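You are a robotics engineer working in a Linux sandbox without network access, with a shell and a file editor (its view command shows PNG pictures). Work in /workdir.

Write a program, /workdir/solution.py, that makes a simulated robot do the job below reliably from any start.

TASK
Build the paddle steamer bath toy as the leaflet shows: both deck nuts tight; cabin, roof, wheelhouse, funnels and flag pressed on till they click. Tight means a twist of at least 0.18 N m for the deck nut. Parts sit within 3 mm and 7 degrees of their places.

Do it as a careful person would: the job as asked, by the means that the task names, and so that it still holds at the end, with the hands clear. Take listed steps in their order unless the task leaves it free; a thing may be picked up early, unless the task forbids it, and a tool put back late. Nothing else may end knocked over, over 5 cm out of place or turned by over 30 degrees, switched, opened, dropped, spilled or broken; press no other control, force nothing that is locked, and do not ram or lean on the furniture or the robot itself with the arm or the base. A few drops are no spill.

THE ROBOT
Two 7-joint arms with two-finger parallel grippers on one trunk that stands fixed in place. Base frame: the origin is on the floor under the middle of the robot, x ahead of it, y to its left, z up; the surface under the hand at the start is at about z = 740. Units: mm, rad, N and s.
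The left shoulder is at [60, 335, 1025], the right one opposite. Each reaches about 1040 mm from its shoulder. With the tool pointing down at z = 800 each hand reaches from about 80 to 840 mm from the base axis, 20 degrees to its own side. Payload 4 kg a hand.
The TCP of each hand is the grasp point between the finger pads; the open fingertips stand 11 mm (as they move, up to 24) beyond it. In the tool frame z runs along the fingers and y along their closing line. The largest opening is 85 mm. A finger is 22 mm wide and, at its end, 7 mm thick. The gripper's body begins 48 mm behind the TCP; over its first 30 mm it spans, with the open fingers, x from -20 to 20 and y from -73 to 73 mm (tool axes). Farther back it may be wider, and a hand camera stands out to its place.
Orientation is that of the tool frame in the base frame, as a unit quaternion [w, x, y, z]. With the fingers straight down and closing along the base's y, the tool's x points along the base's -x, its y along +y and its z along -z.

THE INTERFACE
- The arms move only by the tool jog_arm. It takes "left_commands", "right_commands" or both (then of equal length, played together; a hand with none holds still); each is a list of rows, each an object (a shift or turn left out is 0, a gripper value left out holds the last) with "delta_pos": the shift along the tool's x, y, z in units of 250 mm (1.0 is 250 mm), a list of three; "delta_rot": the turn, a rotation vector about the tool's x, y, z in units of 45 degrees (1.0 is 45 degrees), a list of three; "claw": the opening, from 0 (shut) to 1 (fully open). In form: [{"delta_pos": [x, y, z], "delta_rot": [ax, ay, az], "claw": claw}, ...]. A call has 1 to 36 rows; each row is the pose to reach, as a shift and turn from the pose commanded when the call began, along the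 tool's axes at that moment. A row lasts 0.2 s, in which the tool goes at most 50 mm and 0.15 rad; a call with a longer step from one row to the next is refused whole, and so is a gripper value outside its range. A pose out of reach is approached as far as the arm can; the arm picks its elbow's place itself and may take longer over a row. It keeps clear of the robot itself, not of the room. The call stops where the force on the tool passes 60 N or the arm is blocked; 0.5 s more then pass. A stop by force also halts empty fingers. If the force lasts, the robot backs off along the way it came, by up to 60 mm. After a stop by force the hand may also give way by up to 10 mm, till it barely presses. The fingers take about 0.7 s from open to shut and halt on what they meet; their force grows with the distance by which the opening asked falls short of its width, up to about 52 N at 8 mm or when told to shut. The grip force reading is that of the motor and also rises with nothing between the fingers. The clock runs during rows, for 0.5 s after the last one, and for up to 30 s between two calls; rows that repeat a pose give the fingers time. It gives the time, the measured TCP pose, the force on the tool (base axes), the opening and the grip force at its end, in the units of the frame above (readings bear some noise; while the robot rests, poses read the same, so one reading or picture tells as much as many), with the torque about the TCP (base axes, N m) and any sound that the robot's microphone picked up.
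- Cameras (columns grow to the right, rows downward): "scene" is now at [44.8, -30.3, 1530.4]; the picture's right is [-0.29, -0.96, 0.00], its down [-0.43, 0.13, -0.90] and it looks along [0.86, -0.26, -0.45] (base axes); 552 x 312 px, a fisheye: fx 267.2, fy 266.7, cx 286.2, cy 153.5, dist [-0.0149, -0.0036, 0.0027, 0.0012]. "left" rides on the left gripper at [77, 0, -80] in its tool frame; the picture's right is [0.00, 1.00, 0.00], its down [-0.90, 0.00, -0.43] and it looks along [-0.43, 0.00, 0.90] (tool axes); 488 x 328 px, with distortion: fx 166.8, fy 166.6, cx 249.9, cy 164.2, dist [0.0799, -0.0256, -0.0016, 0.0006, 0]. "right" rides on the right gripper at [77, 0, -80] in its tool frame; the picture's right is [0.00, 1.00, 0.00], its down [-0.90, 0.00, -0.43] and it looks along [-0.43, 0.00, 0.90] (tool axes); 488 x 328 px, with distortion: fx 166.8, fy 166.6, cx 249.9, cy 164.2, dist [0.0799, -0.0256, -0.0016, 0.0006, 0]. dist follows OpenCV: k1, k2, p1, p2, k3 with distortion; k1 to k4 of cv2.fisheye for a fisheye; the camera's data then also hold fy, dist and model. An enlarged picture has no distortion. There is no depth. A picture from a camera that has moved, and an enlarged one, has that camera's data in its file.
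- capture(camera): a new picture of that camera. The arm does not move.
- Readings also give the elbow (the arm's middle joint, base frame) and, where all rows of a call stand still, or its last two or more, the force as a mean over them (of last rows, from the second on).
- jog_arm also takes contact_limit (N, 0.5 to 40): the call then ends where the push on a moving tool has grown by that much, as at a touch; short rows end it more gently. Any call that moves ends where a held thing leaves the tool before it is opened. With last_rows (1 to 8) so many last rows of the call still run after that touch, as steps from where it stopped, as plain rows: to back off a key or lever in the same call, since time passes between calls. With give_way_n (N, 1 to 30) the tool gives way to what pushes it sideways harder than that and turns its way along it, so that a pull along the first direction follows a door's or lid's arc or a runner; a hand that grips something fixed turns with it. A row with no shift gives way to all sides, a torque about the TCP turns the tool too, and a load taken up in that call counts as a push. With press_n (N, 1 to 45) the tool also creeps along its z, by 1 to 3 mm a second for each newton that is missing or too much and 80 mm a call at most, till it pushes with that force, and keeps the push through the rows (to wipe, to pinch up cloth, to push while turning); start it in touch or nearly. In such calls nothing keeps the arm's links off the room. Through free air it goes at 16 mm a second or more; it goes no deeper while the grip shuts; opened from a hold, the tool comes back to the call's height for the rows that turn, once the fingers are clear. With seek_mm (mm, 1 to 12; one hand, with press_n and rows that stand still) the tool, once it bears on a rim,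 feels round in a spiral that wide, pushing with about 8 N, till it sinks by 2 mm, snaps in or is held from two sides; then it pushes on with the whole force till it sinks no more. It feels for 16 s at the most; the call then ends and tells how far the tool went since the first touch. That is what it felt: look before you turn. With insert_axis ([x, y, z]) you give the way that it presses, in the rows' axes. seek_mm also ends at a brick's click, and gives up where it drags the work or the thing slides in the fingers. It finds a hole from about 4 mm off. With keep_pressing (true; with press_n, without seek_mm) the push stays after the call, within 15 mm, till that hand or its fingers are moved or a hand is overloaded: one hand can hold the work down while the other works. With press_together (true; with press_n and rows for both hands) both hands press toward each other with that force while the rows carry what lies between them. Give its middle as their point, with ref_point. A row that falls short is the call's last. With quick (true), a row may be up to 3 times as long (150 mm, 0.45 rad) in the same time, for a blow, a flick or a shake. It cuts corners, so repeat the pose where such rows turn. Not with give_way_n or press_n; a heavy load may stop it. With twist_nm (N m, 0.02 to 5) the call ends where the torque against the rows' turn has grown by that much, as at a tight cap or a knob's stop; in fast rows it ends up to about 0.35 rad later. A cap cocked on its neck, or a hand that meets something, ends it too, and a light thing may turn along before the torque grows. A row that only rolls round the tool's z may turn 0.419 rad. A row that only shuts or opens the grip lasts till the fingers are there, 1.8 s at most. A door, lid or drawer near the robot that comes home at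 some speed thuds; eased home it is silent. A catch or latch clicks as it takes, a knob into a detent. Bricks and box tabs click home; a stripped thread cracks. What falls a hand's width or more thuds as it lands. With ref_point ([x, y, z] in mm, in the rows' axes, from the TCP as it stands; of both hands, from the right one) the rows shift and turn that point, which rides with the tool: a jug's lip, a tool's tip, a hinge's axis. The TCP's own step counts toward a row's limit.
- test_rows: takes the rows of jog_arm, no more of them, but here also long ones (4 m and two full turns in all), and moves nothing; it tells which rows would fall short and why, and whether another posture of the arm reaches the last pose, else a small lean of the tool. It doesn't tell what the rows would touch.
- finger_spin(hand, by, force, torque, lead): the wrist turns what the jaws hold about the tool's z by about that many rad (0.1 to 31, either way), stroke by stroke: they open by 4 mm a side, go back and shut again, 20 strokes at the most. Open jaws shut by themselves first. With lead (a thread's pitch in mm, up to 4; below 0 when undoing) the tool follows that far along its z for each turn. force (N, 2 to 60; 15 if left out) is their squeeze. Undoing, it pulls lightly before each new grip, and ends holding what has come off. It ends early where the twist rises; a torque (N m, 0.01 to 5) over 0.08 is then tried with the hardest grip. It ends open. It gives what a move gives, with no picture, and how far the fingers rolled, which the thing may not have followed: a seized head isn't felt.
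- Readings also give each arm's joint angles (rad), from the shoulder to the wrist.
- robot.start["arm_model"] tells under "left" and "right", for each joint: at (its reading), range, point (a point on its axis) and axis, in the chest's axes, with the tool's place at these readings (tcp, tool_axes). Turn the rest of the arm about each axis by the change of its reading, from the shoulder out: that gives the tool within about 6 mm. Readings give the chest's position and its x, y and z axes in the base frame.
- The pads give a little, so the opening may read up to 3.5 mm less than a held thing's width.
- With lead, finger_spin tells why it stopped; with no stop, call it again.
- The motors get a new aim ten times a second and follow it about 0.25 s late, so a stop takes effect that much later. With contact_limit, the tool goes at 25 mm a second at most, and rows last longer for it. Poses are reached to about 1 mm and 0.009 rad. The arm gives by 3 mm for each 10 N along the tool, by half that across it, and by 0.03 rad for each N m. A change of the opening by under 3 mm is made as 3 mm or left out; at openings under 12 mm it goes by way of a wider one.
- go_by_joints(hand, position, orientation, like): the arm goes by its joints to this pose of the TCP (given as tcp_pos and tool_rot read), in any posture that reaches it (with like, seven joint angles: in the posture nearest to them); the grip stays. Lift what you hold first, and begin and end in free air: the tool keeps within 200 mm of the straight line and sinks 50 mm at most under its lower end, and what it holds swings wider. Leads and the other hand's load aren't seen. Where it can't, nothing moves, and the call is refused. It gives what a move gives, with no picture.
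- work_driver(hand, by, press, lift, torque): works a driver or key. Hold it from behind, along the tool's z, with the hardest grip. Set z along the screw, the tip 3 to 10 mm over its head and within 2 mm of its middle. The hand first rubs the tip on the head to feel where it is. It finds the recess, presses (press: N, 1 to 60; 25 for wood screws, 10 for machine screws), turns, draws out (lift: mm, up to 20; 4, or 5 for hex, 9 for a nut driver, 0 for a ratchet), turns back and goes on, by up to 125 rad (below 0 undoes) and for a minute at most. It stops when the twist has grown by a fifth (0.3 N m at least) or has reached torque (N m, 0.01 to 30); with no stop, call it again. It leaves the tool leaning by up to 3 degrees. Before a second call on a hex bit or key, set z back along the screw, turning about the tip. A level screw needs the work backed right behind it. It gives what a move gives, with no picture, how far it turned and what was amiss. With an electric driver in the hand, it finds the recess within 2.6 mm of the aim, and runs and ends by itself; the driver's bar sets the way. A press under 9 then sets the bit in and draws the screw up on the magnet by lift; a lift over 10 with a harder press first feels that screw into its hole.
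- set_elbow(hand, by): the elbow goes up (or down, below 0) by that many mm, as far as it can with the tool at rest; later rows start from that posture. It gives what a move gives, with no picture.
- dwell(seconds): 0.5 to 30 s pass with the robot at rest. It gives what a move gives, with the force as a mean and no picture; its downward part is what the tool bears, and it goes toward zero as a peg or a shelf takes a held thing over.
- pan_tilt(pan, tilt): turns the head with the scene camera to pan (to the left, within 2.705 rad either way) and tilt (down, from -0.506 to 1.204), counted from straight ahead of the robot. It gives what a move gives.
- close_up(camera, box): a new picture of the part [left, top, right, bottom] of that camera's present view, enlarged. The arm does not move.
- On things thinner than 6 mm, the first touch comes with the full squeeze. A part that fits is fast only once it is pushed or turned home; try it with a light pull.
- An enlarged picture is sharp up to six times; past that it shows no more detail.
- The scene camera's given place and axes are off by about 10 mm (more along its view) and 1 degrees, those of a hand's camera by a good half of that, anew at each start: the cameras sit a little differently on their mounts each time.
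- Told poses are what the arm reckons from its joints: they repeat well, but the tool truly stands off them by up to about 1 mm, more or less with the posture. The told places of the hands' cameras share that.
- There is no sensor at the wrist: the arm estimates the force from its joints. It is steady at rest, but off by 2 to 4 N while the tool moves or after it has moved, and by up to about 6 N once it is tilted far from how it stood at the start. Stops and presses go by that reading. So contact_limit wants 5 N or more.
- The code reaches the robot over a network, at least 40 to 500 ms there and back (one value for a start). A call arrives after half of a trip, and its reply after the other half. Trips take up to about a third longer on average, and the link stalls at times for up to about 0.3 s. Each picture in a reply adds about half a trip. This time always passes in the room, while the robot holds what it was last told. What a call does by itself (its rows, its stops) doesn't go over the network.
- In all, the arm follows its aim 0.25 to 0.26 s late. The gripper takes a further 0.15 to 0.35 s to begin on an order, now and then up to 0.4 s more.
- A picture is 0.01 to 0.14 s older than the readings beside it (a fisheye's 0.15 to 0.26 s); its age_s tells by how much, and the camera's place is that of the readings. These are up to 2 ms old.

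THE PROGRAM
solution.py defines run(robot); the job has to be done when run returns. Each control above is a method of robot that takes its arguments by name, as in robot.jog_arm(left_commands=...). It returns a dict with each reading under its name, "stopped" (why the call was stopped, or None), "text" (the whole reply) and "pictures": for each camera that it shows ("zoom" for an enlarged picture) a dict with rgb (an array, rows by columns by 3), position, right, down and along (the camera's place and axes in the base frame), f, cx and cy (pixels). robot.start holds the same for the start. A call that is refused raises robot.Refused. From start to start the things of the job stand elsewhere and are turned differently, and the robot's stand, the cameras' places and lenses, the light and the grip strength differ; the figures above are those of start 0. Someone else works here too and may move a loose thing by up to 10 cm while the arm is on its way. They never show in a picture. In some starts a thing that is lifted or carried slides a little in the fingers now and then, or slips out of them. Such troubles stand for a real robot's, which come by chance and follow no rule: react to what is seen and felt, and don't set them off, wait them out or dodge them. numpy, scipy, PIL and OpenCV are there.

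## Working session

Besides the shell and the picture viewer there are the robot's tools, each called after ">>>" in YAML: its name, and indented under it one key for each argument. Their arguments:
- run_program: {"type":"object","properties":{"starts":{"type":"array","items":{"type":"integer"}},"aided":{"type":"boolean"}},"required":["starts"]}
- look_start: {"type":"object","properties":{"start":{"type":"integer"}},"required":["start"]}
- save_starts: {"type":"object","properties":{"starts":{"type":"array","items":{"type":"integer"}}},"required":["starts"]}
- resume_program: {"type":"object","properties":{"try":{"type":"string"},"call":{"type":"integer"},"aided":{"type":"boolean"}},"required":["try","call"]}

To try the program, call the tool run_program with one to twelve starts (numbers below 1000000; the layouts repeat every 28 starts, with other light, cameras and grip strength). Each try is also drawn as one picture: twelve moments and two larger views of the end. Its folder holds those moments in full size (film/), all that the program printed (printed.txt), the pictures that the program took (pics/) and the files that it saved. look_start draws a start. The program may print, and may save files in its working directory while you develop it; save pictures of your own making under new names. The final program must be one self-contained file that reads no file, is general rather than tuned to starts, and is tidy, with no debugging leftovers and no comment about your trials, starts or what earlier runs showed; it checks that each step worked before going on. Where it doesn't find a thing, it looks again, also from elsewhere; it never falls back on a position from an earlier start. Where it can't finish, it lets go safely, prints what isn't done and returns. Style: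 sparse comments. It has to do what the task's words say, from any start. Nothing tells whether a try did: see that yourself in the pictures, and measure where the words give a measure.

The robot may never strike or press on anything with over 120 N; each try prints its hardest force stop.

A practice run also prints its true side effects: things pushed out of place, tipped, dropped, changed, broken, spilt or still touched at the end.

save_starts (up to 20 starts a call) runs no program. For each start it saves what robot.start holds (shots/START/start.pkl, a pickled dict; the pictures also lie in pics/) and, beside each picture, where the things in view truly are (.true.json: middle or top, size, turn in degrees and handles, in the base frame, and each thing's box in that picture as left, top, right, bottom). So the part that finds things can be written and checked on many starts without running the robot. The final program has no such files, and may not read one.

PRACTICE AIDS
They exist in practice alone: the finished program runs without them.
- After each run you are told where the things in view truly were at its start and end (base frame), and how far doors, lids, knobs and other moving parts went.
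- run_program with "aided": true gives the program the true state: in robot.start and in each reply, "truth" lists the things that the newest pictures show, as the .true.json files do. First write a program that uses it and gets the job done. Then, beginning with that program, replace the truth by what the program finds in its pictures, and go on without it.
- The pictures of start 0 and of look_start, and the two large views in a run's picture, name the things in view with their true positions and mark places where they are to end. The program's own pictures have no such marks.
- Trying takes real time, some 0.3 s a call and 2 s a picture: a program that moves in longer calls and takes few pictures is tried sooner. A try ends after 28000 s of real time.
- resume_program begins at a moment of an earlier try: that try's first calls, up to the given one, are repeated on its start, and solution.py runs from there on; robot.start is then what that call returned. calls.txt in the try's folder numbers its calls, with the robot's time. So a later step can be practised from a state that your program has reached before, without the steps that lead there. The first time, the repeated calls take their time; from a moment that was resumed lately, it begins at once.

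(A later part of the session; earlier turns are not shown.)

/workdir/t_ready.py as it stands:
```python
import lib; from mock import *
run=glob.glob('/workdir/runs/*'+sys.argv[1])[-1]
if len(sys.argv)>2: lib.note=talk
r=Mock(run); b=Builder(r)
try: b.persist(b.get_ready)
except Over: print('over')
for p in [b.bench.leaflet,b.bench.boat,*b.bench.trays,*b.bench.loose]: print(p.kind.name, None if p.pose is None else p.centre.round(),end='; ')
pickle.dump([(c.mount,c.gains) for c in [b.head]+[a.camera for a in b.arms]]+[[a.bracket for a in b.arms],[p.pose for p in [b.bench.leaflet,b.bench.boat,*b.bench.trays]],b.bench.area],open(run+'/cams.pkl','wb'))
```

```bash
cd /workdir && cat src/f_work.py
```

```text
# ---------------------------------------------------------------- looking and carrying

FAINT_FIT, FAIR_FIT, GOOD_FIT, CLEAR_FIT = 0.2, 0.4, 0.55, 0.6
TABLE_TINT = (0.995, 1.045, 0.96)
TRIES = 8


def fit_held(kind, pose, view, origin):
    """Fits a part in the fingers. It may have slid the way gravity pulls now, or pulled at the lift."""
    def attempt(axes, slide, slack):
        # A round socket may have rolled between the pads.
        roll = 8 * np.abs(pose[:3, 2] @ axes[:3, :3]) * (kind in (FLAG, RUDDER))
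        fit = Fit(kind.model, shift(*-slide * axes[:3, 2]) @ pose, [view], slack + np.r_[0, 0, 0, roll], 3,
                  pivot=np.c_[axes[:, :3], view.tool @ [0, 0, 15, 1]])
        drift = apply(fit.pose - pose, kind.model.centre) @ axes[:3, :3]
        return fit.score - 0.1 * (1 + norm(drift[:2]) if slide else norm(drift)), fit

    attempts = [attempt(view.tool, 0, (1, 1, 0.5, 0.3, 0.5, 0.3) if origin.grasp.final else (2, 2, 2, 4, 2, 4))]
    attempts += [attempt(axes, slide, (0.3, 0.3, 4, 0.3, 0.3, 0.3)) for axes in (np.eye(4), pose @ inv(origin.target)) for slide in (-3, 4, 8)]
    return max(attempts, key=lambda pair: pair[0])[1]


def fit_fallen(bench, part, views, region, floors):
    """The best fit to several views for a part at any of these heights, lying flat or leaning, or None."""
    kind, others = part.kind, bench.things(part)
    pieces = bench.things(part, bench.boat) + [(built.model, bench.boat.pose @ place) for built, place in bench.built]
    fits = []
    for view, floor in itertools.product(views, floors):
        lookalikes = [(model, pose) for model, pose in pieces
                      if model.solids[0][0] == kind.paint and apply(pose, model.corners)[:, 2].max() > floor + 3]
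        found = search(view, kind, region, lambda _: floor, lookalikes)
        if found:
            fits.append(Fit(kind.model, found.pose, views, (10, 10, 10, 15, 15, 15), 8, others))
    nudges = [turn(degrees) for turn in (rx, ry, rz) for degrees in (15, -15)]
    fits = [fit.improved(nudges) for fit in sorted(fits, key=lambda fit: fit.merit)[-5:]]
    fits = [fit for fit in fits if all(model.clearance(pose, apply(fit.pose, kind.model.cloud), 0) > -9 for model, pose in others)]
    return max(fits, key=lambda fit: fit.merit, default=None)


class Worker:
    def __init__(self, robot):
        self.link = Link(robot)
        self.arms = left, right = Arm(self.link, "left"), Arm(self.link, "right")
        left.other, right.other = right, left
        self.head = Camera(self.link, "scene")
        self.glances = itertools.cycle([(0.0, 0.83), (0.1, 0.8), (-0.1, 0.86)])
        self.sides = itertools.cycle([0, 50, -50])
        self.bench = Bench()

    def get_ready(self):
        """Calibrates the three cameras on the hull and finds everything on the table."""
        bench = self.bench = Bench()
        pan, tilt = next(self.glances)
        self.link("pan_tilt", pan=pan, tilt=tilt)
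        for arm in self.arms:
            arm.swing_to(arm.parking)
        picture = self.panorama()
        self.head.balance(self.head.view(picture), grid(range(540, 860, 10), range(-560, 561, 10), [bench.top]), TABLE_TINT)
        if not self.spot(self.head.view(picture), bench.leaflet, FAINT_FIT):
            raise Setback("the leaflet is not in sight")
        if not self.spot(self.head.view(picture), bench.boat, FAINT_FIT):
            raise Setback("the hull is not in sight")
        seen = bench.boat.pose
        for arm in self.arms[::-1]:
            self.calibrate(arm)
        picture = self.panorama()
        self.calibrate_head(self.head.view(picture), seen)
        self.find_table(self.head.view(picture))
        self.take_stock(self.head.view(picture))

    def panorama(self):
        for arm in self.arms:
            self.park(arm)
        lens = self.head.lens
        return stitch([self.head.picture(np.array([lens["cx"] + aside, lens["cy"]]), np.array([60, 60])) for aside in (0, -108, 108)], 1150)

    @staticmethod
    def vantage(arm, point, spin=0):
        facing = shift(*point) @ rz(heading(point - arm.shoulder))
        return arm.within_reach(facing @ shift(-95 + abs(spin) / 2, 0, 130) @ ry(-18) @ rz(spin * arm.side) @ rx(180))

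    def calibrate(self, arm):
        """Finds how the hand's camera sits on its mount by viewing the hull from three sides."""
        bench, boat = self.bench, self.bench.boat
        sights = []
        for spin in (80, 0, -80):
            self.travel(arm, self.vantage(arm, boat.centre, spin))
            if not sights:
                table = grid(boat.centre[0] + np.arange(-150, 150, 8), boat.centre[1] + np.arange(-150, 150, 8), [bench.top])
                arm.camera.balance(arm.look(table), table[HULL.model.distance(apply(inv(boat.pose), table)) > 50], TABLE_TINT)
            view = arm.look(boat.corners, 20 if sights else 45)
            if not self.spot(view, boat, FAINT_FIT, boat.centre, 150):
                raise Setback("the hull is not where it was")
            ray = unit(boat.centre - view.pose[:3, 3])
            fit = max((Fit(HULL.model, shift(*depth * ray) @ pose, [view], (10, 10, 25, 2, 2, 2), reach, pivot=view.pose)
                       for pose in (boat.pose, HULL.settled(boat.pose, bench.top))
                       for depth, reach in ((0, 3), (0, 14), (-14, 14), (14, 14))), key=lambda f: f.score)
            sights.append((view, inv(view.pose) @ fit.pose))
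        arm.measure_bracket([view for view, _ in sights])
        corners = box(-140, 140, -45, 45, 0, 60)

        def misfit(v):
            hull = apply(shift(*v[6:9]) @ rz(v[9]), corners)
            errors = [apply(view.told @ twist(v) @ seen, corners) - hull for view, seen in sights]
            return np.r_[np.ravel(errors) / 2, v[:6] / [8, 8, 15, 0.02, 0.02, 0.02], v[8] - bench.top]

        v = least_squares(misfit, np.r_[np.zeros(6), boat.pose[:3, 3], heading(boat.pose[:3, 0])], x_scale="jac").x
        note("mount", arm.name, arm.bracket[:3, 3], twist(v), shift(*v[6:9]) @ rz(v[9]), "rms", 2 * np.std(misfit(v)[:-7]), arm.camera.gains)  # DEV
        if np.std(misfit(v)[:-7]) > 0.6:
            raise Setback("the views of the hull don't agree")
        arm.camera.mount, boat.pose = twist(v), shift(*v[6:9]) @ rz(v[9])

    def calibrate_head(self, view, seen):
        """Corrects the head's camera so that it sees the hull where the hands do."""
        bench, boat = self.bench, self.bench.boat
        fit = search(view, HULL, bench.area, lambda _: bench.top, bench.things(boat), [seen])
        if not fit or not alike(fit.pose, seen, 6, 2):
            raise Setback("the hull has moved")
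        turn = np.cross(*unit(view.local(np.array([boat.centre, apply(seen, HULL.model.centre)]))))
        guess = view.pose @ twist(np.r_[0, 0, 0, turn]) @ inv(view.pose) @ boat.pose
        fit = Fit(HULL.model, guess, [view], (10, 10, 25, 1, 1, 1.5), 10, pivot=view.pose)
        self.head.mount = inv(view.told) @ boat.pose @ inv(fit.pose) @ view.pose
        note("head", self.head.mount, self.head.gains, fit.score)  # DEV

    def find_table(self, view):
        """Finds the wooden edging at the front and the sides."""
        bench = self.bench
        for side, across, along in ((0, range(620, 420, -2), range(-400, 401, 40)),
                                    (2, range(-400, -780, -2), range(540, 1200, 20)), (3, range(400, 780, 2), range(540, 1200, 20))):
            strip = grid(across, along, [bench.top])[:, [1, 0, 2] if side else [0, 1, 2]]
            colours = sample(view.rgb, view.project(strip).reshape(len(across), -1, 2))
            wood = np.median(colours @ [1, -1, 0] / (colours.max(2) + 20), 1) > 0.06
            if wood.any():
                bench.area[side] = across[np.argmax(wood)]

    def take_stock(self, view):
        bench = self.bench
        for part in [bench.leaflet, *bench.trays]:
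            self.spot(view, part, FAINT_FIT)
        for part in bench.loose:
            if part.kind is MAST and bench.trays[0].pose is not None:
                part.pose = bench.trays[0].pose @ shift(*MAST_HOLDER, TRAY_FLOOR)
            if not self.spot(view, part, FAIR_FIT):
                part.pose = None
        for part in bench.loose:
            if part.score < GOOD_FIT:
                part.pose = None
        self.find([*bench.trays, *bench.loose])

    def best_fit(self, view, part, region):
        bench = self.bench
        others = bench.things(part)
        if part in bench.loose and part.kind.paint == LEAFLET.paint:
            others.append((LEAFLET.obstacle, bench.leaflet.pose @ shift(-20)))
        task = view, part.kind, region, bench.floor if part in bench.loose else lambda _: bench.top, others
        fit = search(*task, [] if part.pose is None else [part.pose])
        # Glare and shade can take a pale paint out of its range.
        if part.kind.paint in ("white", "cream", "grey") and not (fit and fit.score > GOOD_FIT):
            return search(*task, [fit.pose] if fit else [], anywhere=True)
        return fit

    def spot(self, view, part, least, place=None, radius=None):
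        """Looks for a part in a view, all over the table or within radius of a place."""
        bench = self.bench
        fit = self.best_fit(view, part, square(place, radius) if radius else bench.area)
        note("spot", part.kind.name, *([fit.score, fit.share, fit.pose] if fit else []))  # DEV
        if not fit or fit.score * ramp(fit.share, 0, 0.5) < least:
            return False
        if part is bench.boat and part.pose is not None:
            bench.move_boat(fit.pose)
        part.pose, part.score = fit.pose if part.pose is None else part.kind.nearest(fit.pose, part.pose), fit.score
        return True

    def refit_others(self, view, part):
        bench = self.bench
        for other in [*bench.trays, *bench.loose]:
            if other is not part and other.pose is not None and view.shows(apply(other.pose, other.kind.model.points)).mean() > 0.08:
                fit = Fit(other.kind.model, other.pose, [view], (3, 3, 0.3, 0.1, 0.1, 2), 5, bench.things(other))
                slid = fit.improved([shift(*offset) for offset in ring(8, 0, sides=6)], 0.75)
                fit = slid if slid.score > max(CLEAR_FIT, fit.score + 0.15) else fit
                if fit.score > 0.5 and (fit.share > 0.4 or other in bench.trays):
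                    other.pose = fit.pose

    def search_around(self, arm, part, place, radius):
        """An enlarged view of the part if it lies within radius of the place. Otherwise it counts as lost."""
        view = arm.look(place[None], radius + part.kind.model.radius)
        self.refit_others(view, part)
        if self.spot(view, part, FAIR_FIT, place, radius):
            view = arm.look(part.corners, 30)
            if self.spot(view, part, FAIR_FIT, part.centre, 30):
                return view
        part.pose = None
        return None

    def search_on_top(self, part, place, radius):
        """Looks from two sides for a part that may have fallen onto something, at about the height of the place."""
        views = [self.come_to_see(place, spin).look(place[None], radius + part.kind.model.radius) for spin in (50, -50)]
        fit = fit_fallen(self.bench, part, views, square(place, radius), place[2] + np.arange(-43, 55, 11))
        _fallen(self.bench, part, views, square(place, radius), fit)  # DEV
        if fit and fit.merit > FAIR_FIT:
            part.pose = fit.pose

    def come_to_see(self, place, spin=0):
        arm = min(self.arms, key=lambda arm: norm(place - arm.shoulder))
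        self.travel(arm, self.clear_above(arm, self.vantage(arm, place, spin)))
        return arm

    def find(self, parts):
        """Looks for those of the parts that are lost: where they fell, where the head's camera suggests, and all over the table."""
        bench = self.bench
        for part in (part for part in parts if part.lost_at is not None):
            stations = [(np.r_[part.lost_at[:2], bench.top + 45], 70), (apply(bench.boat.pose, [8, 0, 45]), 150)]
            if bench.boat.corners[:, 2].max() > bench.top + 100:
                stations.insert(1, (apply(bench.boat.pose, [-35, 0, 125]), 95))
            for place, radius in stations:
                if part.pose is None:
                    self.search_on_top(part, place, radius)
        parts = [part for part in parts if part.pose is None]
        if not parts:
            return
        view = self.head.view(self.panorama())
        fits = [(part, self.best_fit(view, part, bench.area)) for part in parts]
        stations = [([part], apply(fit.pose, part.kind.model.centre), 50) for part, fit in fits if fit]
        stations += [(parts, np.array([bench.area[0] + x, bench.area[2:].mean() + y, bench.top + 20]), 150)
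                     for y in (-440, -220, 0, 220, 440) for x in (110, 340)]
        doubtful = []
        for wanted, place, radius in stations:
            for part in wanted:
                if part.pose is None and self.search_around(self.come_to_see(place), part, place, radius) and part.score < CLEAR_FIT:
                    doubtful.append((part.score, part, part.pose))
                    part.pose = None
        for _, part, pose in sorted(doubtful, key=lambda sighting: -sighting[0]):
            if part.pose is None:
                part.pose = pose

    def inspect(self, arm, part):
        """Measures a part and what lies around it from close by."""
        view, place = arm.look(part.corners, 45), part.centre
        self.refit_others(view, part)
        if not self.spot(view, part, FAIR_FIT, place, 40):
            view = self.search_around(arm, part, place, 130)
            if not view:
                self.search_on_top(part, np.r_[place[:2], self.bench.top + 45], 70)
                raise Setback(f"the {part.kind.name} is not where it was")
        self.refine(part, [view])
        return view

    def refine(self, part, views):
        """Fits a part both as lying flat and as leaning on something, and keeps what fits clearly better."""
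        model, others = part.kind.model, self.bench.things(part)
        flat = Fit(model, part.kind.settled(part.pose, self.bench.floor(part.centre)), views, (4, 4, 0.8, 0.2, 0.2, 5), 3, others)
        leaning = Fit(model, part.pose, views, (4, 4, 2, 8, 8, 5), 3, others)
        part.pose = (leaning if leaning.merit > flat.merit + 0.1 else flat).pose
        note("refine", part.kind.name, flat.score, flat.pose, leaning.score, leaning.pose)  # DEV

    def sight_boat(self, arm):
        bench, boat = self.bench, self.bench.boat
        if arm.part:
            arm.part.pose = arm.tool @ arm.hold
        for least in (GOOD_FIT, 0.33):
            view = arm.look(boat.corners)
            fit = Fit(boat.kind.model, boat.kind.settled(boat.pose, bench.top), [view], (4, 4, 0.5, 0.2, 0.2, 2), 5, bench.things(boat))
            fit = fit.improved([shift(*offset) for offset in ring(7, 0, sides=6)] + [rz(4), rz(-4)], 0.6)
            note("sight", fit.score, fit.share, fit.change, fit.pose)  # DEV
            if fit.score > least:
                bench.move_boat(fit.pose)
                return view
            self.spot(arm.look(boat.corners, 110), boat, FAINT_FIT, boat.centre, 140)
        raise Setback("the boat is not where it was")

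    def in_the_clear(self, arm, tools):
        cloud = self.bench.cloud(arm.part)
        cloud = cloud[cloud[:, 2] > self.bench.top + 28]
        if arm.part:
            bodies = [(arm.shape, np.eye(4)), (arm.part.kind.model, arm.hold)]
        else:
            bodies = [(gripper(opening), np.eye(4)) for opening in (WIDE_OPEN, 40, 10)]
        return all(apply(tool @ at, model.corners)[:, 2].min() > self.bench.top + 45 and model.clearance(tool @ at, cloud, 15) >= 15
                   for tool in tools for model, at in bodies)

    def clear_above(self, arm, tool):
        tools = (arm.within_reach(shift(z=z) @ tool) for z in range(0, 200, 20))
        return next((tool for tool in tools if self.in_the_clear(arm, [tool])), arm.drawn_back(tool))

    def route(self, arm, goal):
        """Stops that lead over everything on the table."""
        for height in min(arm.tool[2, 3], goal[2, 3]) + np.arange(0, 260, 20):
            stops = [arm.within_reach(shift(z=max(0, height - end[2, 3])) @ end) for end in (arm.tool, goal)]
            if self.in_the_clear(arm, arm.path(*stops, pace=25)):
                break
        return [*stops, goal]

    def widest(self, tool, opening):
        """How far the fingers are free to open there, from that opening on."""
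        cloud = self.bench.cloud()
        for wider in range(10, WIDE_OPEN + 1, 15):
            if wider > opening and gripper(wider).clearance(tool, cloud, 10) < 10:
                break
            opening = max(opening, wider)
        return opening

    def travel(self, arm, goal, least_opening=0):
        if goal is not arm.parking and not arm.other.steadying:
            self.park(arm.other)
        opening = arm.opening if arm.part else self.widest(goal, least_opening)
        if alike(goal, arm.tool, 15, 12) and opening > arm.opening - 3:
            return arm.glide(goal)
        stops = self.route(arm, goal)
        if not arm.can_follow(arm.path(arm.tool, *stops)):
            arm.glide(*self.route(arm, arm.drawn_back(arm.tool)))
            arm.swing_to(arm.drawn_back(goal))
            stops = self.route(arm, goal)
        if abs(opening - arm.opening) > 3 and not arm.part:
            arm.glide(*stops[:-1])
            arm.grip(opening)
            stops = [goal]
        arm.glide(*stops, pace=22 if arm.part else 45)
        if not alike(goal, arm.tool, 8, 4):
            arm.glide(goal)
        if not alike(goal, arm.tool, 8, 4):
            raise Setback(f"the {arm.name} arm fell short")

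    def park(self, arm):
        if not alike(arm.tool, arm.parking, 30, 30):
            self.travel(arm, arm.parking)

    def close_in(self, part, plan, measure):
        """Brings the fingers to a part, measuring and planning afresh until the plan holds."""
        view = goal = move = planned_for = None
        for looks in range(8):
            last = move
            if looks < 2 or not alike(part.pose, planned_for, 1.5, 4):
                move, planned_for = plan(), part.pose
            if not move:
                if not any(arm.steadying for arm in self.arms):
                    measure(self.come_to_see(part.centre, next(self.sides)))
                raise Setback(f"there is no clear way to the {part.kind.name}")
            if view and (move.cost > last.cost + 1 or not alike(part.pose @ move.grasp.tool, goal, np.inf, 30)):
                part.failed_grasps.append(goal)
            arm, goal = move.arm, part.pose @ move.grasp.tool
            note("plan", part.kind.name, arm.name, move.final, move.cost, move.grasp.width, move.opening, move.release, arm._chart(goal), arm._chart(move.target @ move.grasp.tool))  # DEV
            if view and alike(shift(z=HOVER) @ goal, arm.tool, 15, 12):
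                break
            part.failed_grasps.append(goal)
            self.travel(arm, shift(z=HOVER) @ goal, move.opening)
            part.failed_grasps.pop()
            view = measure(arm)
        else:
            raise Setback(f"no plan for the {part.kind.name} holds")
        arm.grip(move.opening if move.grasp.width else 0)
        arm.glide(arm.tool @ inv(view.tool) @ shift(z=35) @ goal)
        on_floor = apply(goal, gripper(move.grasp.width).corners)[:, 2].min() < self.bench.floor(part.centre) + 2.8
        gone = arm.feel([0, 0, -35 - 5 * on_floor], 7)
        # Setting off can upset the force reading enough to pass for a touch.
        if gone < 2:
            gone += arm.feel([0, 0, gone - 35 - 5 * on_floor], 10)
        if gone < 31.5:
            part.failed_grasps.append(goal)
            raise Setback(f"the fingers met something above the {part.kind.name}")
        return move, view

    def take(self, part, move, tool):
        arm = move.arm
        arm.grip(0)
        note("off", inv(tool) @ part.pose @ move.grasp.tool)  # DEV
        # A wider grip has caught something else as well, such as a pin of the tray.
        if not max(2, move.grasp.width - 4) < arm.opening < move.grasp.width + 2:
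            part.failed_grasps.append(tool)
            if arm.opening < 2 and part.score < CLEAR_FIT and part.seat is None and part in self.bench.loose:
                part.pose = None
            raise Setback(f"the fingers missed the {part.kind.name}")
        slip = untwist(inv(tool) @ part.pose @ move.grasp.tool)
        arm.part, arm.hold = part, twist(slip * [1, 0, 1, 0, 1, 0]) @ inv(move.grasp.tool)
        arm.way_back = move._replace(target=part.pose, release=move.opening)

    def pick(self, part, choose):
        """Lifts a part off the table with the move that choose gets from a planner."""
        self.find([part])
        if part.pose is None:
            raise Setback(f"the {part.kind.name} is nowhere to be seen")

        def plan():
            return next(filter(None, (choose(Planner(self.bench, self.arms, part, brush=mm)) for mm in (0, 1.5, 3, 10))), None)

        measure = self.sight_boat if part is self.bench.boat else lambda arm: self.inspect(arm, part)
        move, view = self.close_in(part, plan, measure)
        close = move.arm.look(part.corners)
        self.refine(part, [view, close])
        self.take(part, move, close.tool)
        move.arm.rise(HOVER)
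        return move

    def weigh_up(self, arm, below=0):
        """Measures how the part sits in the fingers. The view also shows that many mm below it."""
        part = arm.part
        if arm.opening < 2:
            raise Setback(f"the {part.kind.name} has slipped out")
        part.pose = arm.tool @ arm.hold
        view = arm.look(np.vstack([part.corners, part.corners - [0, 0, below]]))
        fit = fit_held(part.kind, view.tool @ arm.hold, view, arm.way_back)
        _keep(fit)  # DEV
        note("hold", fit.score, fit.share, inv(view.tool @ shift(z=15)) @ fit.pose @ inv(arm.hold) @ shift(z=15))  # DEV
        arm.hold, part.pose = inv(view.tool) @ fit.pose, fit.pose
        return view

    def let_go(self, arm, opening):
        arm.ease_off()
        if arm.part:
            arm.part.pose = arm.tool @ arm.hold
        arm.grip(opening)
        arm.part, arm.hold, arm.steadying = None, None, False
        arm.rise(HOVER)
        arm.grip(self.widest(arm.tool, opening))

    def put_down(self, move):
        arm = move.arm
        self.travel(arm, shift(z=HOVER) @ move.target @ move.grasp.tool)
        self.weigh_up(arm)
        goal = move.target @ inv(arm.hold)
        arm.glide(shift(z=38) @ goal, pace=20)
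        for force in (6, 10):
            height = (arm.tool - goal)[2, 3]
            if height < 7 or arm.feel([0, 0, -height - 3], force) > height - 7:
                return self.let_go(arm, move.release)
        if move is not arm.way_back:
            self.put_back(arm)
            self.take_stock(self.head.view(self.panorama()))
            raise Setback("something lies in the way")
        arm.press(10, seek_mm=3)
        return self.let_go(arm, move.release)

    def put_back(self, arm):
        """Returns the held part to where it was taken, feeling its way down from high above."""
        move = arm.way_back
        over = shift(z=HOVER) @ move.target @ move.grasp.tool
        arm.part.failed_grasps.append(over)
        arm.rise(HOVER)
        self.travel(arm, arm.within_reach(shift(z=90) @ over))
        for force in (8, 12):
            arm.feel((over - arm.tool)[:3, 3], force)
            if alike(arm.tool, over, 10, 5):
                return self.put_down(move)
        return self.let_go(arm, move.release)

    def recover(self):
        """Frees both hands."""
        for arm in sorted(self.arms, key=lambda a: a.steadying):
            part = arm.part
            if part and part.seat is None and arm.grip(0) > 2:
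                self.put_back(arm)
            elif part is self.bench.boat:
                arm.part, part.pose = None, HULL.settled(arm.tool @ arm.hold, self.bench.top)
            elif part and part.seat is None:
                arm.part, part.pose = None, arm.tool @ arm.hold
                part.lose()
            if arm.opening < WIDE_OPEN - 3 or arm.read("wrist_force")[2] > 7:
                self.let_go(arm, min(arm.opening + 6, WIDE_OPEN))

    def persist(self, action):
        for tries_left in range(TRIES)[::-1]:
            try:
                self.recover()
                return action()
            except Setback as setback:
                if not tries_left:
                    raise
                print(f"Trying again: {setback}")
```

```bash
cd /workdir && cat lib.py && cat sheet.py && tail -60 runs/048_start475/calls.txt && ls runs/048_start475/pics | tail -40 && (time python3 t_ready.py start475 v) 2>&1 | tail -40
```

```text
import glob,pickle,json,sys,time,os
os.environ['OPENBLAS_NUM_THREADS']='1'
for _f in sorted(glob.glob('/workdir/src/[a-y]_*.py')): exec(compile(open(_f).read(),_f,'exec'))
np.set_printoptions(precision=2,suppress=True,linewidth=200)
def overlay(v,items,s=2,others=()):
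    im=cv2.resize(np.clip(v.rgb,0,255).astype('u1'),None,fx=s,fy=s,interpolation=cv2.INTER_CUBIC)
    for m,pose in items:
        i,o=m.edges_seen(apply(inv(pose),v.pose[:3,3])); w=apply(pose,m.points[i]); w=w[v.shows(w,others)]
        for q in (v.project(w)+.5)*s-.5: cv2.circle(im,tuple(np.round(q*8).astype(int)),6,(255,0,255) if m.solids[0][0]!='red' else (0,255,255),-1,cv2.LINE_AA,3)
    return im
def mosaic(ims,cols,name='/workdir/pics/m.png'):
    h=max(i.shape[0] for i in ims);w=max(i.shape[1] for i in ims);M=np.zeros((h*((len(ims)+cols-1)//cols),w*cols,3),'u1')
    for k,i in enumerate(ims): M[k//cols*h:k//cols*h+i.shape[0],k%cols*w:k%cols*w+i.shape[1]]=i
    cv2.imwrite(name,M[...,::-1])
def truth(layout):
    seen={}
    for c in ['scene','left','right']:
        for t in json.load(open(f'/workdir/shots/{layout%28}/pics/000_{c}.true.json'))['things']:
            if 'centre' in t: seen[(t['name'],tuple(t['centre']))]=t
    return list(seen.values())
def zooms(run):
    out=[]
    for f in sorted(glob.glob(run+'/pics/*_zoom.json'),key=lambda f:int(f.split('/')[-1].split('_')[0])):
        out.append(f)
    return out
def load(f):
    p=json.load(open(f)); p['rgb']=cv2.imread(f[:-5]+'.png')[...,::-1].copy(); return p
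def note(*a): pass
def pano(run):
    if os.path.exists(run+'/survey.pkl'):
        T=pickle.load(open(run+'/survey.pkl','rb'))['tiles']; return stitch([T[1],T[0],T[2]],1150)
    return stitch([load(f) for f in zooms(run)[:3]],1150)
def mk(d):
    m=Model.__new__(Model); m.__dict__=dict(d); m.__dict__.setdefault('cores',m.points); m.__dict__.setdefault('fillets',0*m.points[:,:1]); return m
class Run:
    def __init__(s,run):
        s.run=glob.glob('/workdir/runs/*'+run)[-1] if not os.path.exists(run) else run; s.fits=pickle.load(open(s.run+'/log.pkl','rb'))['fits']; s.z=zooms(s.run)
    def view(s,src):
        v=View(pano(s.run) if src[0] is None else stitch([load(s.z[i]) for i in src[0]],1150) if isinstance(src[0],list) else load(s.z[src[0]]),src[1],src[2]); v.blockers=[(mk(m),p) for m,p in src[3]]; v.tool=v.told@inv(HAND_CAMERA); return v
    def fit(s,i):
        f=dict(s.fits[i]); f['model']=mk(f['model']); f['others']=[(mk(m),p) for m,p in f['others']]; f['views']=[s.view(x) for x in f['views']]; return f
class R0: start=dict(pictures=dict(left=0,right=0,scene=0),left_tcp_pos=[250,520,1000],right_tcp_pos=[250,-520,1000],left_tool_rot=[0,0,1,0],right_tool_rot=[0,0,1,0],left_opening=85,right_opening=85)
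def true_pose(kind,t):
    R=rz(t['yaw'])@(rx(90) if t['tilt']>45 or kind is AXLE else np.eye(4))
    return shift(*t['centre'])@R@shift(*-kind.model.centre)
def true_bench(k):
    w=Builder(R0); b=w.bench; tr=truth(k); last=lambda n:n.split()[-1]
    for t in tr:
        if 'tray' in t['name']: b.trays['grey' in t['name']].pose=shift(*t['centre'][:2],740)@rz(wrap(2*(t['yaw']+90))/2)
        if 'leaflet' in t['name']: b.leaflet.pose=shift(*t['centre'][:2],740)@rz(t['yaw']+90)@shift(-95)
        if 'hull' in t['name']: b.boat.pose=true_pose(HULL,t)
    if b.trays[0].pose is None: t=[t for t in tr if last(t['name'])=='mast'][0]; b.trays[0].pose=shift(*t['centre'][:2],740)@rz(t['yaw']+90)@shift(-40,88)
    if b.trays[1].pose is None: b.trays[1].pose=shift(682,b.trays[0].pose[1,3]+645,740)
    mid=b.trays[0].pose[1,3]+320; b.area=np.array([504,1080,mid-586,mid+586])
    if b.leaflet.pose is None: b.leaflet.pose=shift(865,mid,740)
    for t in tr:
        p=next((p for p in b.loose if p.pose is None and last(p.kind.name)==last(t['name'])),None)
        if p:
            p.pose=true_pose(p.kind,t); s=p.kind.settled(p.pose,b.floor(p.centre))
            if abs(apply(s,p.kind.model.centre)[2]-t['centre'][2])<1.6 and not(p.kind is RUDDER and t['tilt']<45): p.pose=s
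    return w
import sys,glob,cv2,numpy as np
d=sys.argv[1]; a,b,st=map(int,sys.argv[2:5]); C=int(sys.argv[5]) if len(sys.argv)>5 else 8
fs=sorted(glob.glob(d+'/pics/*_zoom.png'),key=lambda f:int(f.split('/')[-1].split('_')[0]))
fs=[f for f in fs if a<=int(f.split('/')[-1].split('_')[0])<=b][::st]
w=1600//C; h=w*2//3; ims=[]
for f in fs:
    im=cv2.resize(cv2.imread(f),(w,h),interpolation=cv2.INTER_AREA); cv2.putText(im,f.split('/')[-1][:4].strip('_'),(3,14),0,.5,(0,255,255),1); ims.append(im)
while len(ims)%C: ims.append(np.zeros_like(ims[0]))
cv2.imwrite('pics/m.png',np.vstack([np.hstack(ims[i:i+C]) for i in range(0,len(ims),C)])); print(len(fs))
328 808.3 s jog_arm
329 817.6 s finger_spin
330 819.4 s jog_arm
331 823.0 s jog_arm
332 832.9 s finger_spin
333 834.8 s jog_arm
334 838.3 s jog_arm
335 847.6 s finger_spin
336 849.5 s jog_arm
337 853.1 s jog_arm
338 862.6 s finger_spin
339 864.5 s jog_arm
340 868.3 s jog_arm
341 877.6 s finger_spin
342 879.5 s jog_arm
343 883.2 s jog_arm
344 899.6 s finger_spin
345 900.7 s jog_arm
346 902.8 s jog_arm
347 904.5 s jog_arm
348 905.9 s jog_arm
349 907.0 s jog_arm
350 909.1 s jog_arm
351 911.2 s jog_arm
352 911.3 s close_up
353 911.7 s close_up
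354 911.9 s close_up
355 914.2 s test_rows
356 920.5 s jog_arm
357 920.8 s test_rows
358 928.6 s jog_arm
359 929.7 s jog_arm
360 929.9 s close_up
361 933.0 s test_rows
362 936.5 s jog_arm
363 936.7 s close_up
364 939.3 s test_rows
365 944.6 s jog_arm
366 944.7 s close_up
367 947.2 s test_rows
368 950.6 s jog_arm
369 950.9 s close_up
370 954.0 s test_rows
371 957.4 s jog_arm
372 957.6 s close_up
373 960.2 s test_rows
374 965.5 s jog_arm
375 965.6 s close_up
376 968.0 s test_rows
377 971.5 s jog_arm
378 971.7 s close_up
379 975.9 s test_rows
380 982.3 s jog_arm
381 982.5 s close_up
382 985.0 s test_rows
383 992.9 s jog_arm
384 994.0 s jog_arm
385 994.2 s close_up
386 995.5 s test_rows
387 1001.1 s jog_arm
322_zoom.json
322_zoom.png
327_zoom.json
327_zoom.png
328_zoom.json
328_zoom.png
329_zoom.json
329_zoom.png
334_zoom.json
334_zoom.png
342_zoom.json
342_zoom.png
343_zoom.json
343_zoom.png
344_zoom.json
344_zoom.png
399_zoom.json
399_zoom.png
400_zoom.json
400_zoom.png
401_zoom.json
401_zoom.png
408_zoom.json
408_zoom.png
411_zoom.json
411_zoom.png
414_zoom.json
414_zoom.png
417_zoom.json
417_zoom.png
420_zoom.json
420_zoom.png
423_zoom.json
423_zoom.png
426_zoom.json
426_zoom.png
430_zoom.json
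430_zoom.png
434_zoom.json
434_zoom.png
  spot leaflet 0.84 1.00 <859.5 -97.1 739.2 h 4 1 -61>
  spot hull 0.74 1.00 <662.4 -73.6 739.5 h -4 1 -176>
  spot hull 0.90 0.96 <666.6 -74.6 743.7 h -5 0 -106>
  spot hull 0.95 0.87 <662.9 -77.3 743.9 h -5 0 61>
  spot hull 0.90 1.00 <664.3 -81.9 743.5 h -5 1 166>
  mount right [ 77.35   0.2  -80.14] <3.6 -3.3 3.7 h -0 0 -133> <667.4 -78.1 740.0 h -5 0 0> rms 0.17 [0.95 1.   1.07]
  spot hull 0.78 0.96 <667.4 -76.5 735.1 h -4 0 -89>
  spot hull 0.91 0.85 <671.7 -77.8 736.8 h -4 0 85>
  spot hull 0.91 1.00 <671.2 -82.7 736.8 h -4 0 74>
  mount left [ 78.    -0.   -78.83] <3.9 2.4 -3.8 h 0 0 124> <667.6 -79.3 740.0 h -4 0 0> rms 0.20 [0.94 0.99 1.09]
  head <-7.7 -3.8 -4.3 h -0 1 7> [0.96 0.99 1.08] 0.78
  spot leaflet 0.83 0.99 <863.3 -103.5 739.8 h 2 1 83>
  spot green tray 0.81 1.00 <685.6 -361.7 739.5 h 0 0 -69>
  spot grey tray 0.85 1.00 <674.8 284.4 736.6 h -6 1 -14>
  spot paddle wheel axle 0.87 1.00 <698.5 137.6 772.3 h 68 88 73>
  spot deck 0.56 0.98 <676.2 335.8 743.7 h -6 1 92>
  spot cabin 0.65 0.97 <884.2 -393.1 740.0 h 122 1 -141>
  spot cabin roof 0.83 1.00 <706.6 -309.6 743.9 h -90 0 179>
  spot ballast block 0.72 1.00 <573.2 102.0 753.0 h 22 4 112>
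  spot wheelhouse 0.74 1.00 <775.9 -385.7 743.8 h 81 0 -136>
  spot funnel 0.83 1.00 <685.2 -188.9 751.5 h -138 89 -127>
  spot funnel 0.74 1.00 <656.3 -294.2 756.0 h -170 90 -153>
  spot rudder 0.72 0.68 <589.9 -448.5 778.2 h 0 2 -1>
  spot mast 0.88 0.87 <728.3 -450.7 742.8 h 2 1 151>
  spot deck nut 0.95 1.00 <578.4 -279.4 744.0 h -2 1 158>
  spot deck nut 0.95 1.00 <609.9 -208.7 740.0 h 1 1 170>
  spot lookout basket 0.70 1.00 <661.6 -445.4 743.9 h 2 2 -57>
  spot flag 0.62 1.00 <658.4 -271.7 750.2 h -155 91 115>
leaflet [ 889. -102.  781.]; hull [676. -80. 770.]; green tray [ 686. -362.  745.]; grey tray [675. 284. 742.]; paddle wheel axle [699. 138. 772.]; deck [676. 336. 754.]; cabin [ 884. -393.  758.]; cabin roof [ 707. -310.  754.]; ballast block [573. 102. 753.]; wheelhouse [ 776. -386.  757.]; funnel [ 672. -206.  752.]; funnel [ 637. -304.  756.]; rudder [ 601. -449.  769.]; mast [ 727. -450.  792.]; deck nut [ 578. -279.  752.]; deck nut [ 610. -209.  748.]; lookout basket [ 662. -446.  751.]; flag [ 645. -266.  748.]; 
real	0m33.442s
user	0m33.239s
sys	0m0.351s
```

```bash
cd /workdir && python3 sheet.py runs/048_start475 399 434 1 4 && cat src/g_build.py && grep -n "CABIN" src/b_parts.py
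```

```text
12


# ---------------------------------------------------------------- building

NUT_TWIST, NUT_PITCH = 0.27, 1.25
CATCHES = sum(step.fastening == "click" for step in STEPS)


class Builder(Worker):
    def berth_hull(self):
        """Moves the hull to where both arms can work on it, clearing that place first."""
        bench = self.bench
        self.find(bench.loose)
        berths = bench.berths(*self.arms)
        for part in bench.in_the_way(berths[0][0]):
            move = self.pick(part, lambda planner: planner.off(berths[0][0]))
            self.put_down(move)
            self.inspect(move.arm, part)
        berths = [berth for berth in berths if not bench.in_the_way(berth[0])]
        move = self.pick(bench.boat, lambda planner: planner.towards(berths))
        self.put_down(move)
        self.sight_boat(move.arm)
        if not alike(bench.boat.pose, move.target, 10, 5):
            raise Setback("the hull is off its berth")
        bench.berth = bench.boat.pose

    def slide_back(self):
        """Slides the boat back to its berth without lifting it."""
        bench, boat = self.bench, self.bench.boat
        move, _ = self.close_in(boat, lambda: Planner(bench, self.arms, boat, 45).straight_to(bench.berth), self.sight_boat)
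        arm = move.arm
        if abs(arm.grip(0) - move.grasp.width) < 4:
            goal = bench.berth @ inv(boat.pose) @ arm.tool
            arm.jog(arm.path(arm.tool, shift(z=(arm.tool - goal)[2, 3]) @ goal, pace=8))
            bench.move_boat(bench.berth)
        self.let_go(arm, move.release)
        self.sight_boat(arm)

    def find_seat(self, arm, part, step, view):
        """Measures the boat, then the part that takes the new one, and returns the new one's place."""
        bench = self.bench
        boat = apply(bench.boat.pose, bench.boat.kind.model.points)
        views = [view, arm.look(boat[norm((boat - (bench.boat.pose @ step.place)[:3, 3])[:, :2], axis=1) < 75])]
        fit = Fit(bench.boat.kind.model, bench.boat.pose, views, (0.5, 0.5, 0.15, 0.05, 0.05, 0.2), 2, bench.things(bench.boat))
        note("boat", fit.score, fit.share, fit.change)  # DEV
        bench.move_boat(fit.pose)
        others = bench.things(bench.boat) + [(kind.model, fit.pose @ place) for kind, place in bench.built if kind is not step.host]
        host = fit.pose @ bench.place_of(step.host)
        tilt, reach = (1.5, 3) if step.host is MAST else (0.05, 1.5)
        task = views, (0.3, 0.3, 0.1, tilt, tilt, 0.3), reach, others, host
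        fit = Fit(step.host.model, host, *task)
        if step.host is MAST:
            # The mast has play in its socket, and a held part may hide most of it.
            leaning = Fit(MAST.model, host @ bench.mast_lean, *task)
            fit = leaning if leaning.score > fit.score + 0.2 else fit
            if fit.score > 0.75 and fit.share > 0.05:
                bench.mast_lean = inv(host) @ fit.pose
        note("host", fit.score, fit.share, fit.change)  # DEV
        return part.kind.matched(fit.pose @ inv(bench.place_of(step.host)) @ step.place, part.pose)

    def come_over(self, arm, step, place):
        """Carries the held part to above a place in the boat's frame, wherever the boat has got to."""
        boat = self.bench.boat
        # From straight above, the deck would hide the hull.
        stop = shift(*boat.pose[:3, :2] @ [-90, -105] * (step.kind is DECK)) @ boat.pose @ place
        self.travel(arm, shift(z=min(step.entry + 30, 58)) @ stop @ inv(arm.hold))
        self.sight_boat(arm)
        arm.glide(shift(*(boat.pose @ place - stop)[:2, 3]) @ arm.tool, pace=20)

    def line_up(self, arm, step, aim):
        """Brings the held part just over its place, aim mm aside. Returns the place and the height above it."""
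        part = arm.part
        for enough in (0.28, 0.28, 0.28, 0.35, 0.45, 0.6, 0.9, 1.5):
            seat = self.find_seat(arm, part, step, self.weigh_up(arm, 12))
            askew = heading((inv(seat) @ part.pose)[:3, 0])
            goal = shift(*aim[:2], step.entry + 3) @ seat @ rz(askew if step.askew and abs(askew) > 7 else 0)
            error = apply(goal, part.kind.model.corners) - part.corners
            miss = norm(error[:, :2], axis=1).mean()
            note("error", error.mean(0), miss)  # DEV
            if miss < enough and abs(error[:, 2].mean()) < 2:
                return seat, step.entry + 3 - error[:, 2].mean()
            tool = goal @ inv(part.pose) @ arm.tool
            if not alike(tool, arm.tool, 200, 25):
                break
            arm.glide(shift(z=max(12, arm.tool[2, 3] - tool[2, 3])) @ tool, tool, pace=8)
        raise Setback(f"the {part.kind.name} doesn't line up")

    def insert(self, move, step):
        """Lowers the held part into its place, feeling for it if it lands on an edge, and lets go."""
        arm, part, place = move.arm, move.arm.part, inv(self.bench.boat.pose) @ move.target
        spare = step.entry - 3 if step.fastening == "screw" else min(0.6 * step.entry, 5)
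        for aim in [np.zeros(3), *ring(0.8, 0, sides=3)]:
            self.come_over(arm, step, place)
            seat, height = self.line_up(arm, step, aim)
            bottom = arm.tool[2, 3] - height + (8 if move.target[2, 3] > seat[2, 3] + 4 else 0)
            self.link.clicked = False
            arm.feel([0, 0, bottom - 2 - arm.tool[2, 3]], 8)
            note("LEFT", step.kind.name, arm.tool[2, 3] - bottom)  # DEV
            if arm.tool[2, 3] > bottom + spare:
                arm.feel([0, 0, bottom - 8 - arm.tool[2, 3]], 12)
            if arm.tool[2, 3] > bottom + spare:
                arm.look(part.corners, 15)  # DEV
                arm.press(12, seek_mm=5 if aim.any() else 3)
                note("SOUGHT", step.kind.name, arm.tool[2, 3] - bottom)  # DEV
            if arm.tool[2, 3] < bottom + spare:
                if step.fastening == "click" and lean(arm.tool) > 145 and alike(arm.tool @ arm.hold, seat, 15, 3.5):
                    arm.press(20)
                    note("PRESSED", step.kind.name, arm.tool[2, 3] - bottom)  # DEV
                part.seat, part.fast = seat, step.fastening == "click" and self.link.clicked
                return self.let_go(arm, move.release)
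            arm.rise(step.entry)
        raise Setback(f"the {part.kind.name} doesn't go in")

    def bring(self, part, step):
        seat = self.bench.boat.pose @ step.place
        targets = [(seat, 0)] + [(seat @ askew, 2 + turn_between(askew, np.eye(4)) / 180) for askew in step.askew]
        for _ in range(4):
            move = self.pick(part, lambda planner: planner.towards(targets))
            if move.final:
                break
            self.put_down(move)
            self.inspect(move.arm, part)
        else:
            raise Setback(f"no grasp brings the {part.kind.name} to its place")
        self.insert(move, step)
        return move.arm

    def gauge(self, arm, part, step):
        """Measures a part that sits on the boat, and its place."""
        if part.kind is DECK:
            # The deck comes first, as it decides how much of the hull shows.
            part.pose = Fit(DECK.model, part.pose, [arm.look(part.corners, 15)], (4, 4, 1, 1, 1, 2), 6).pose
        self.sight_boat(arm)
        view = arm.look(part.corners, 15)
        part.seat = self.find_seat(arm, part, step, view)
        guess = shift(*(part.seat - part.pose)[:2, 3]) @ part.pose
        others, pivot = self.bench.things(part), shift(*guess[:3, 3])
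        nudges = [shift(z=z) for z in (-8, -4, 4)] + [rz(a) for a in (-30, -15, 15, 30) if step.askew]
        fit = Fit(part.kind.model, guess, [view], (0.5, 0.5, 3, 1, 1, 8), 4, others, pivot).improved(nudges, 0.7)
        if fit.score < 0.25:
            # Its place may have been measured amiss.
            loose = Fit(part.kind.model, guess, [view], (4, 4, 1, 2, 2, 8), 6, others, pivot)
            loose = loose.improved(nudges + [shift(*offset) for offset in ring(3, 0, sides=6)], 0.7)
            fit = loose if loose.score > FAIR_FIT else fit
        note("RESULT", step.kind.name, fit.score, fit.share, inv(part.seat) @ part.kind.matched(fit.pose, part.seat))  # DEV
        if fit.score < 0.25 and not part.fast:
            part.lose()
            raise Setback(f"the {part.kind.name} is not on the boat")
        # A part that seems to sit lower than its place may be nearer to the camera than it looks.
        sight = unit(view.pose[:3, 3] - apply(fit.pose, part.kind.model.centre))
        nearer = shift(*sight * sight[2] * max(0, (part.seat - fit.pose)[2, 3])) @ fit.pose
        part.pose = part.kind.matched(min(fit.pose, nearer, key=lambda pose: norm((pose - part.seat)[:2, 3])), part.seat)
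        return view

    def right(self, part, step):
        """Takes a part on the boat from above, and turns and lowers it into its place."""
        def plan():
            askew = heading((inv(part.pose) @ part.seat)[:3, 0])
            part_way = [(part.pose @ rz(askew / n), 3 * n) for n in (2, 3) if step.askew and abs(askew) > 30]
            return Planner(self.bench, self.arms, part, 45).best(part.pose, [(part.seat, 0), *part_way])

        move, view = self.close_in(part, plan, lambda arm: self.gauge(arm, part, step))
        arm, height = move.arm, (part.pose - part.seat)[2, 3]
        self.take(part, move, arm.look(part.corners).tool)
        if not step.askew or height > step.entry - 2:
            part.seat = None
            arm.rise(step.entry + 10)
            self.insert(move, step)
            return arm
        pivot = part.pose[:3, 3]
        turn = arm.spin_to(about(pivot, rz(heading(move.target[:3, 0]) - heading(part.pose[:3, 0]))) @ arm.tool)
        self.link.clicked = False
        arm.jog([about(pivot, rz(a)) @ arm.tool for a in np.r_[np.linspace(0, turn, 3 + int(abs(turn) / 5)), turn]])
        arm.feel([0, 0, -height - 3], 8)
        part.fast |= self.link.clicked
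        self.let_go(arm, move.release)
        return arm

    def touch(self, arms, point, keep_off=()):
        """Sets the shut fingertips of one of the arms on a point, given in the boat's frame."""
        bench, spot = self.bench, Part(SPOT)

        def plan():
            spot.pose = shift(*apply(bench.boat.pose, point)) @ shift(z=8)
            return Planner(bench, arms, spot, keep_off=keep_off).straight_to(spot.pose)

        arm = self.close_in(spot, plan, self.sight_boat)[0].arm
        arm.feel([0, 0, -14], 6)
        return arm

    def press_on(self, kind, place):
        """Presses ever harder on top of a part, placed in the boat's frame, until there is a click."""
        self.link.clicked = False
        arm = self.touch(self.arms, apply(place, [0, 0, kind.model.corners[:, 2].max()]))
        for force in (20, 32, 45):
            if not self.link.clicked:
                arm.press(force)
        if not self.link.clicked:
            arm.deepen(9)
        self.let_go(arm, 0)
        return arm

    def press_home(self, part, step):
        arm = self.press_on(step.kind, inv(self.bench.boat.pose) @ part.pose)
        part.fast = self.link.clicked
        return arm

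    def screw_down(self, part, step):
        """One hand holds the far end of the boat down while the other turns the nut."""
        bench = self.bench
        far_end = [MAST_X, 0, 62] if step.place[0, 3] > 0 else [STUDS[1], 0, 62]
        helper = self.arms[0 if apply(bench.boat.pose, far_end)[1] > part.centre[1] else 1]
        sweep = lathe([(radius, z) for radius in (60, 100, 140) for z in range(80, 400, 15)]) + part.centre
        self.touch([helper], far_end, [sweep]).press(15, keep_pressing=True)
        helper.steadying, arm = True, helper.other
        self.close_in(part, lambda: Planner(bench, [arm], part, 4).straight_to(part.pose), lambda _: self.centre_nut(arm, part, step))
        lowest = (arm.tool + part.seat - part.pose)[2, 3] + 4
        for _ in range(24):
            # Opened wider or held lower, the fingers would sweep against the mast's socket.
            arm.jog([shift(z=max(0, lowest - arm.tool[2, 3])) @ arm.tool] * 4, 34)
            arm.wind_back()
            reply = self.link("finger_spin", hand=arm.name, by=3, force=20, torque=NUT_TWIST, lead=NUT_PITCH)
            if "stopped" in reply["text"]:
                break
        part.fast = "rose to the torque" in reply["text"]
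        if part.fast:
            part.pose = part.seat
        self.let_go(arm, arm.opening)
        self.let_go(helper, 0)
        return arm

    def centre_nut(self, arm, part, step):
        view = self.gauge(arm, part, step)
        part.pose = shift(*part.seat[:2, 3], part.pose[2, 3])
        return view

    def next_action(self, part, step, leeway):
        """What the part still needs, if anything."""
        if part.seat is None:
            return self.bring
        offset = inv(part.seat) @ part.pose
        aligned = abs(heading(offset[:3, 0])) < 3 + leeway
        straight = aligned and norm(offset[:2, 3]) < 2 + leeway and lean(offset) < 5.5 + leeway
        if step.fastening == "click" and part.fast:
            return self.right if step.askew and not aligned else None
        if offset[2, 3] < 2 + leeway and (part.fast if step.fastening else straight):
            return None
        if offset[2, 3] > step.entry - 1 or not step.fastening or step.askew and not aligned:
            return self.right
        return self.screw_down if step.fastening == "screw" else self.press_home

    def install(self, step):
        part = min((p for p in self.bench.loose if p.kind is step.kind),
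                   key=lambda p: (p.seat is None, p.lost_at is None, p.pose is None))
        for _ in range(7):
            if not alike(self.bench.boat.pose, self.bench.berth, 18, 8):
                self.slide_back()
            action = self.next_action(part, step, min(0.4 * part.handlings, 2.4))
            if not action:
                return self.bench.attach(part, step.place)
            part.handlings = 1 if part.seat is None else part.handlings + 1
            note("ACTION", action.__name__, part.kind.name, self.link.state["time"])  # DEV
            self.gauge(action(part, step), part, step)
        raise Setback(f"the {part.kind.name} doesn't settle in its place")

    def check_catches(self):
        """Presses the top parts once more if a catch was heard to let go."""
        for kind, place in self.bench.built:
            if self.link.catches < CATCHES and kind in (WHEELHOUSE, FUNNEL, FLAG):
                self.press_on(kind, place)
        if self.link.catches < CATCHES:
            raise Setback("a catch has let go")

    def stand_back(self):
        for arm in sorted(self.arms, key=lambda a: -a.tool[2, 3]):
            self.park(arm)


def run(robot):
    builder = Builder(robot)
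    jobs = [("setting up", builder.get_ready), ("hull", builder.berth_hull)]
    jobs += [(step.kind.name, functools.partial(builder.install, step)) for step in STEPS]
    jobs += [("last check of the catches", builder.check_catches)]
    jobs = resumed(builder, jobs)  # DEV
    try:
        while jobs:
            checkpoint(builder, len(jobs))  # DEV
            builder.persist(jobs[0][1])
            jobs.pop(0)
        print("The steamer is built.")
    except Exception as trouble:
        _log(_tb.format_exc())  # DEV
        print(f"Stopped: {trouble}. Not done: {', '.join(name for name, _ in jobs)}.")
    try:
        builder.persist(builder.stand_back)
    except Setback as setback:
        print(f"The hands are not clear: {setback}.")
170:CABIN = Kind(
228:    Step(CABIN, shift(15, 0, 46.7), DECK, 12, "click"),
229:    Step(ROOF, shift(15, 0, 77.1), CABIN, 6, "click"),
```

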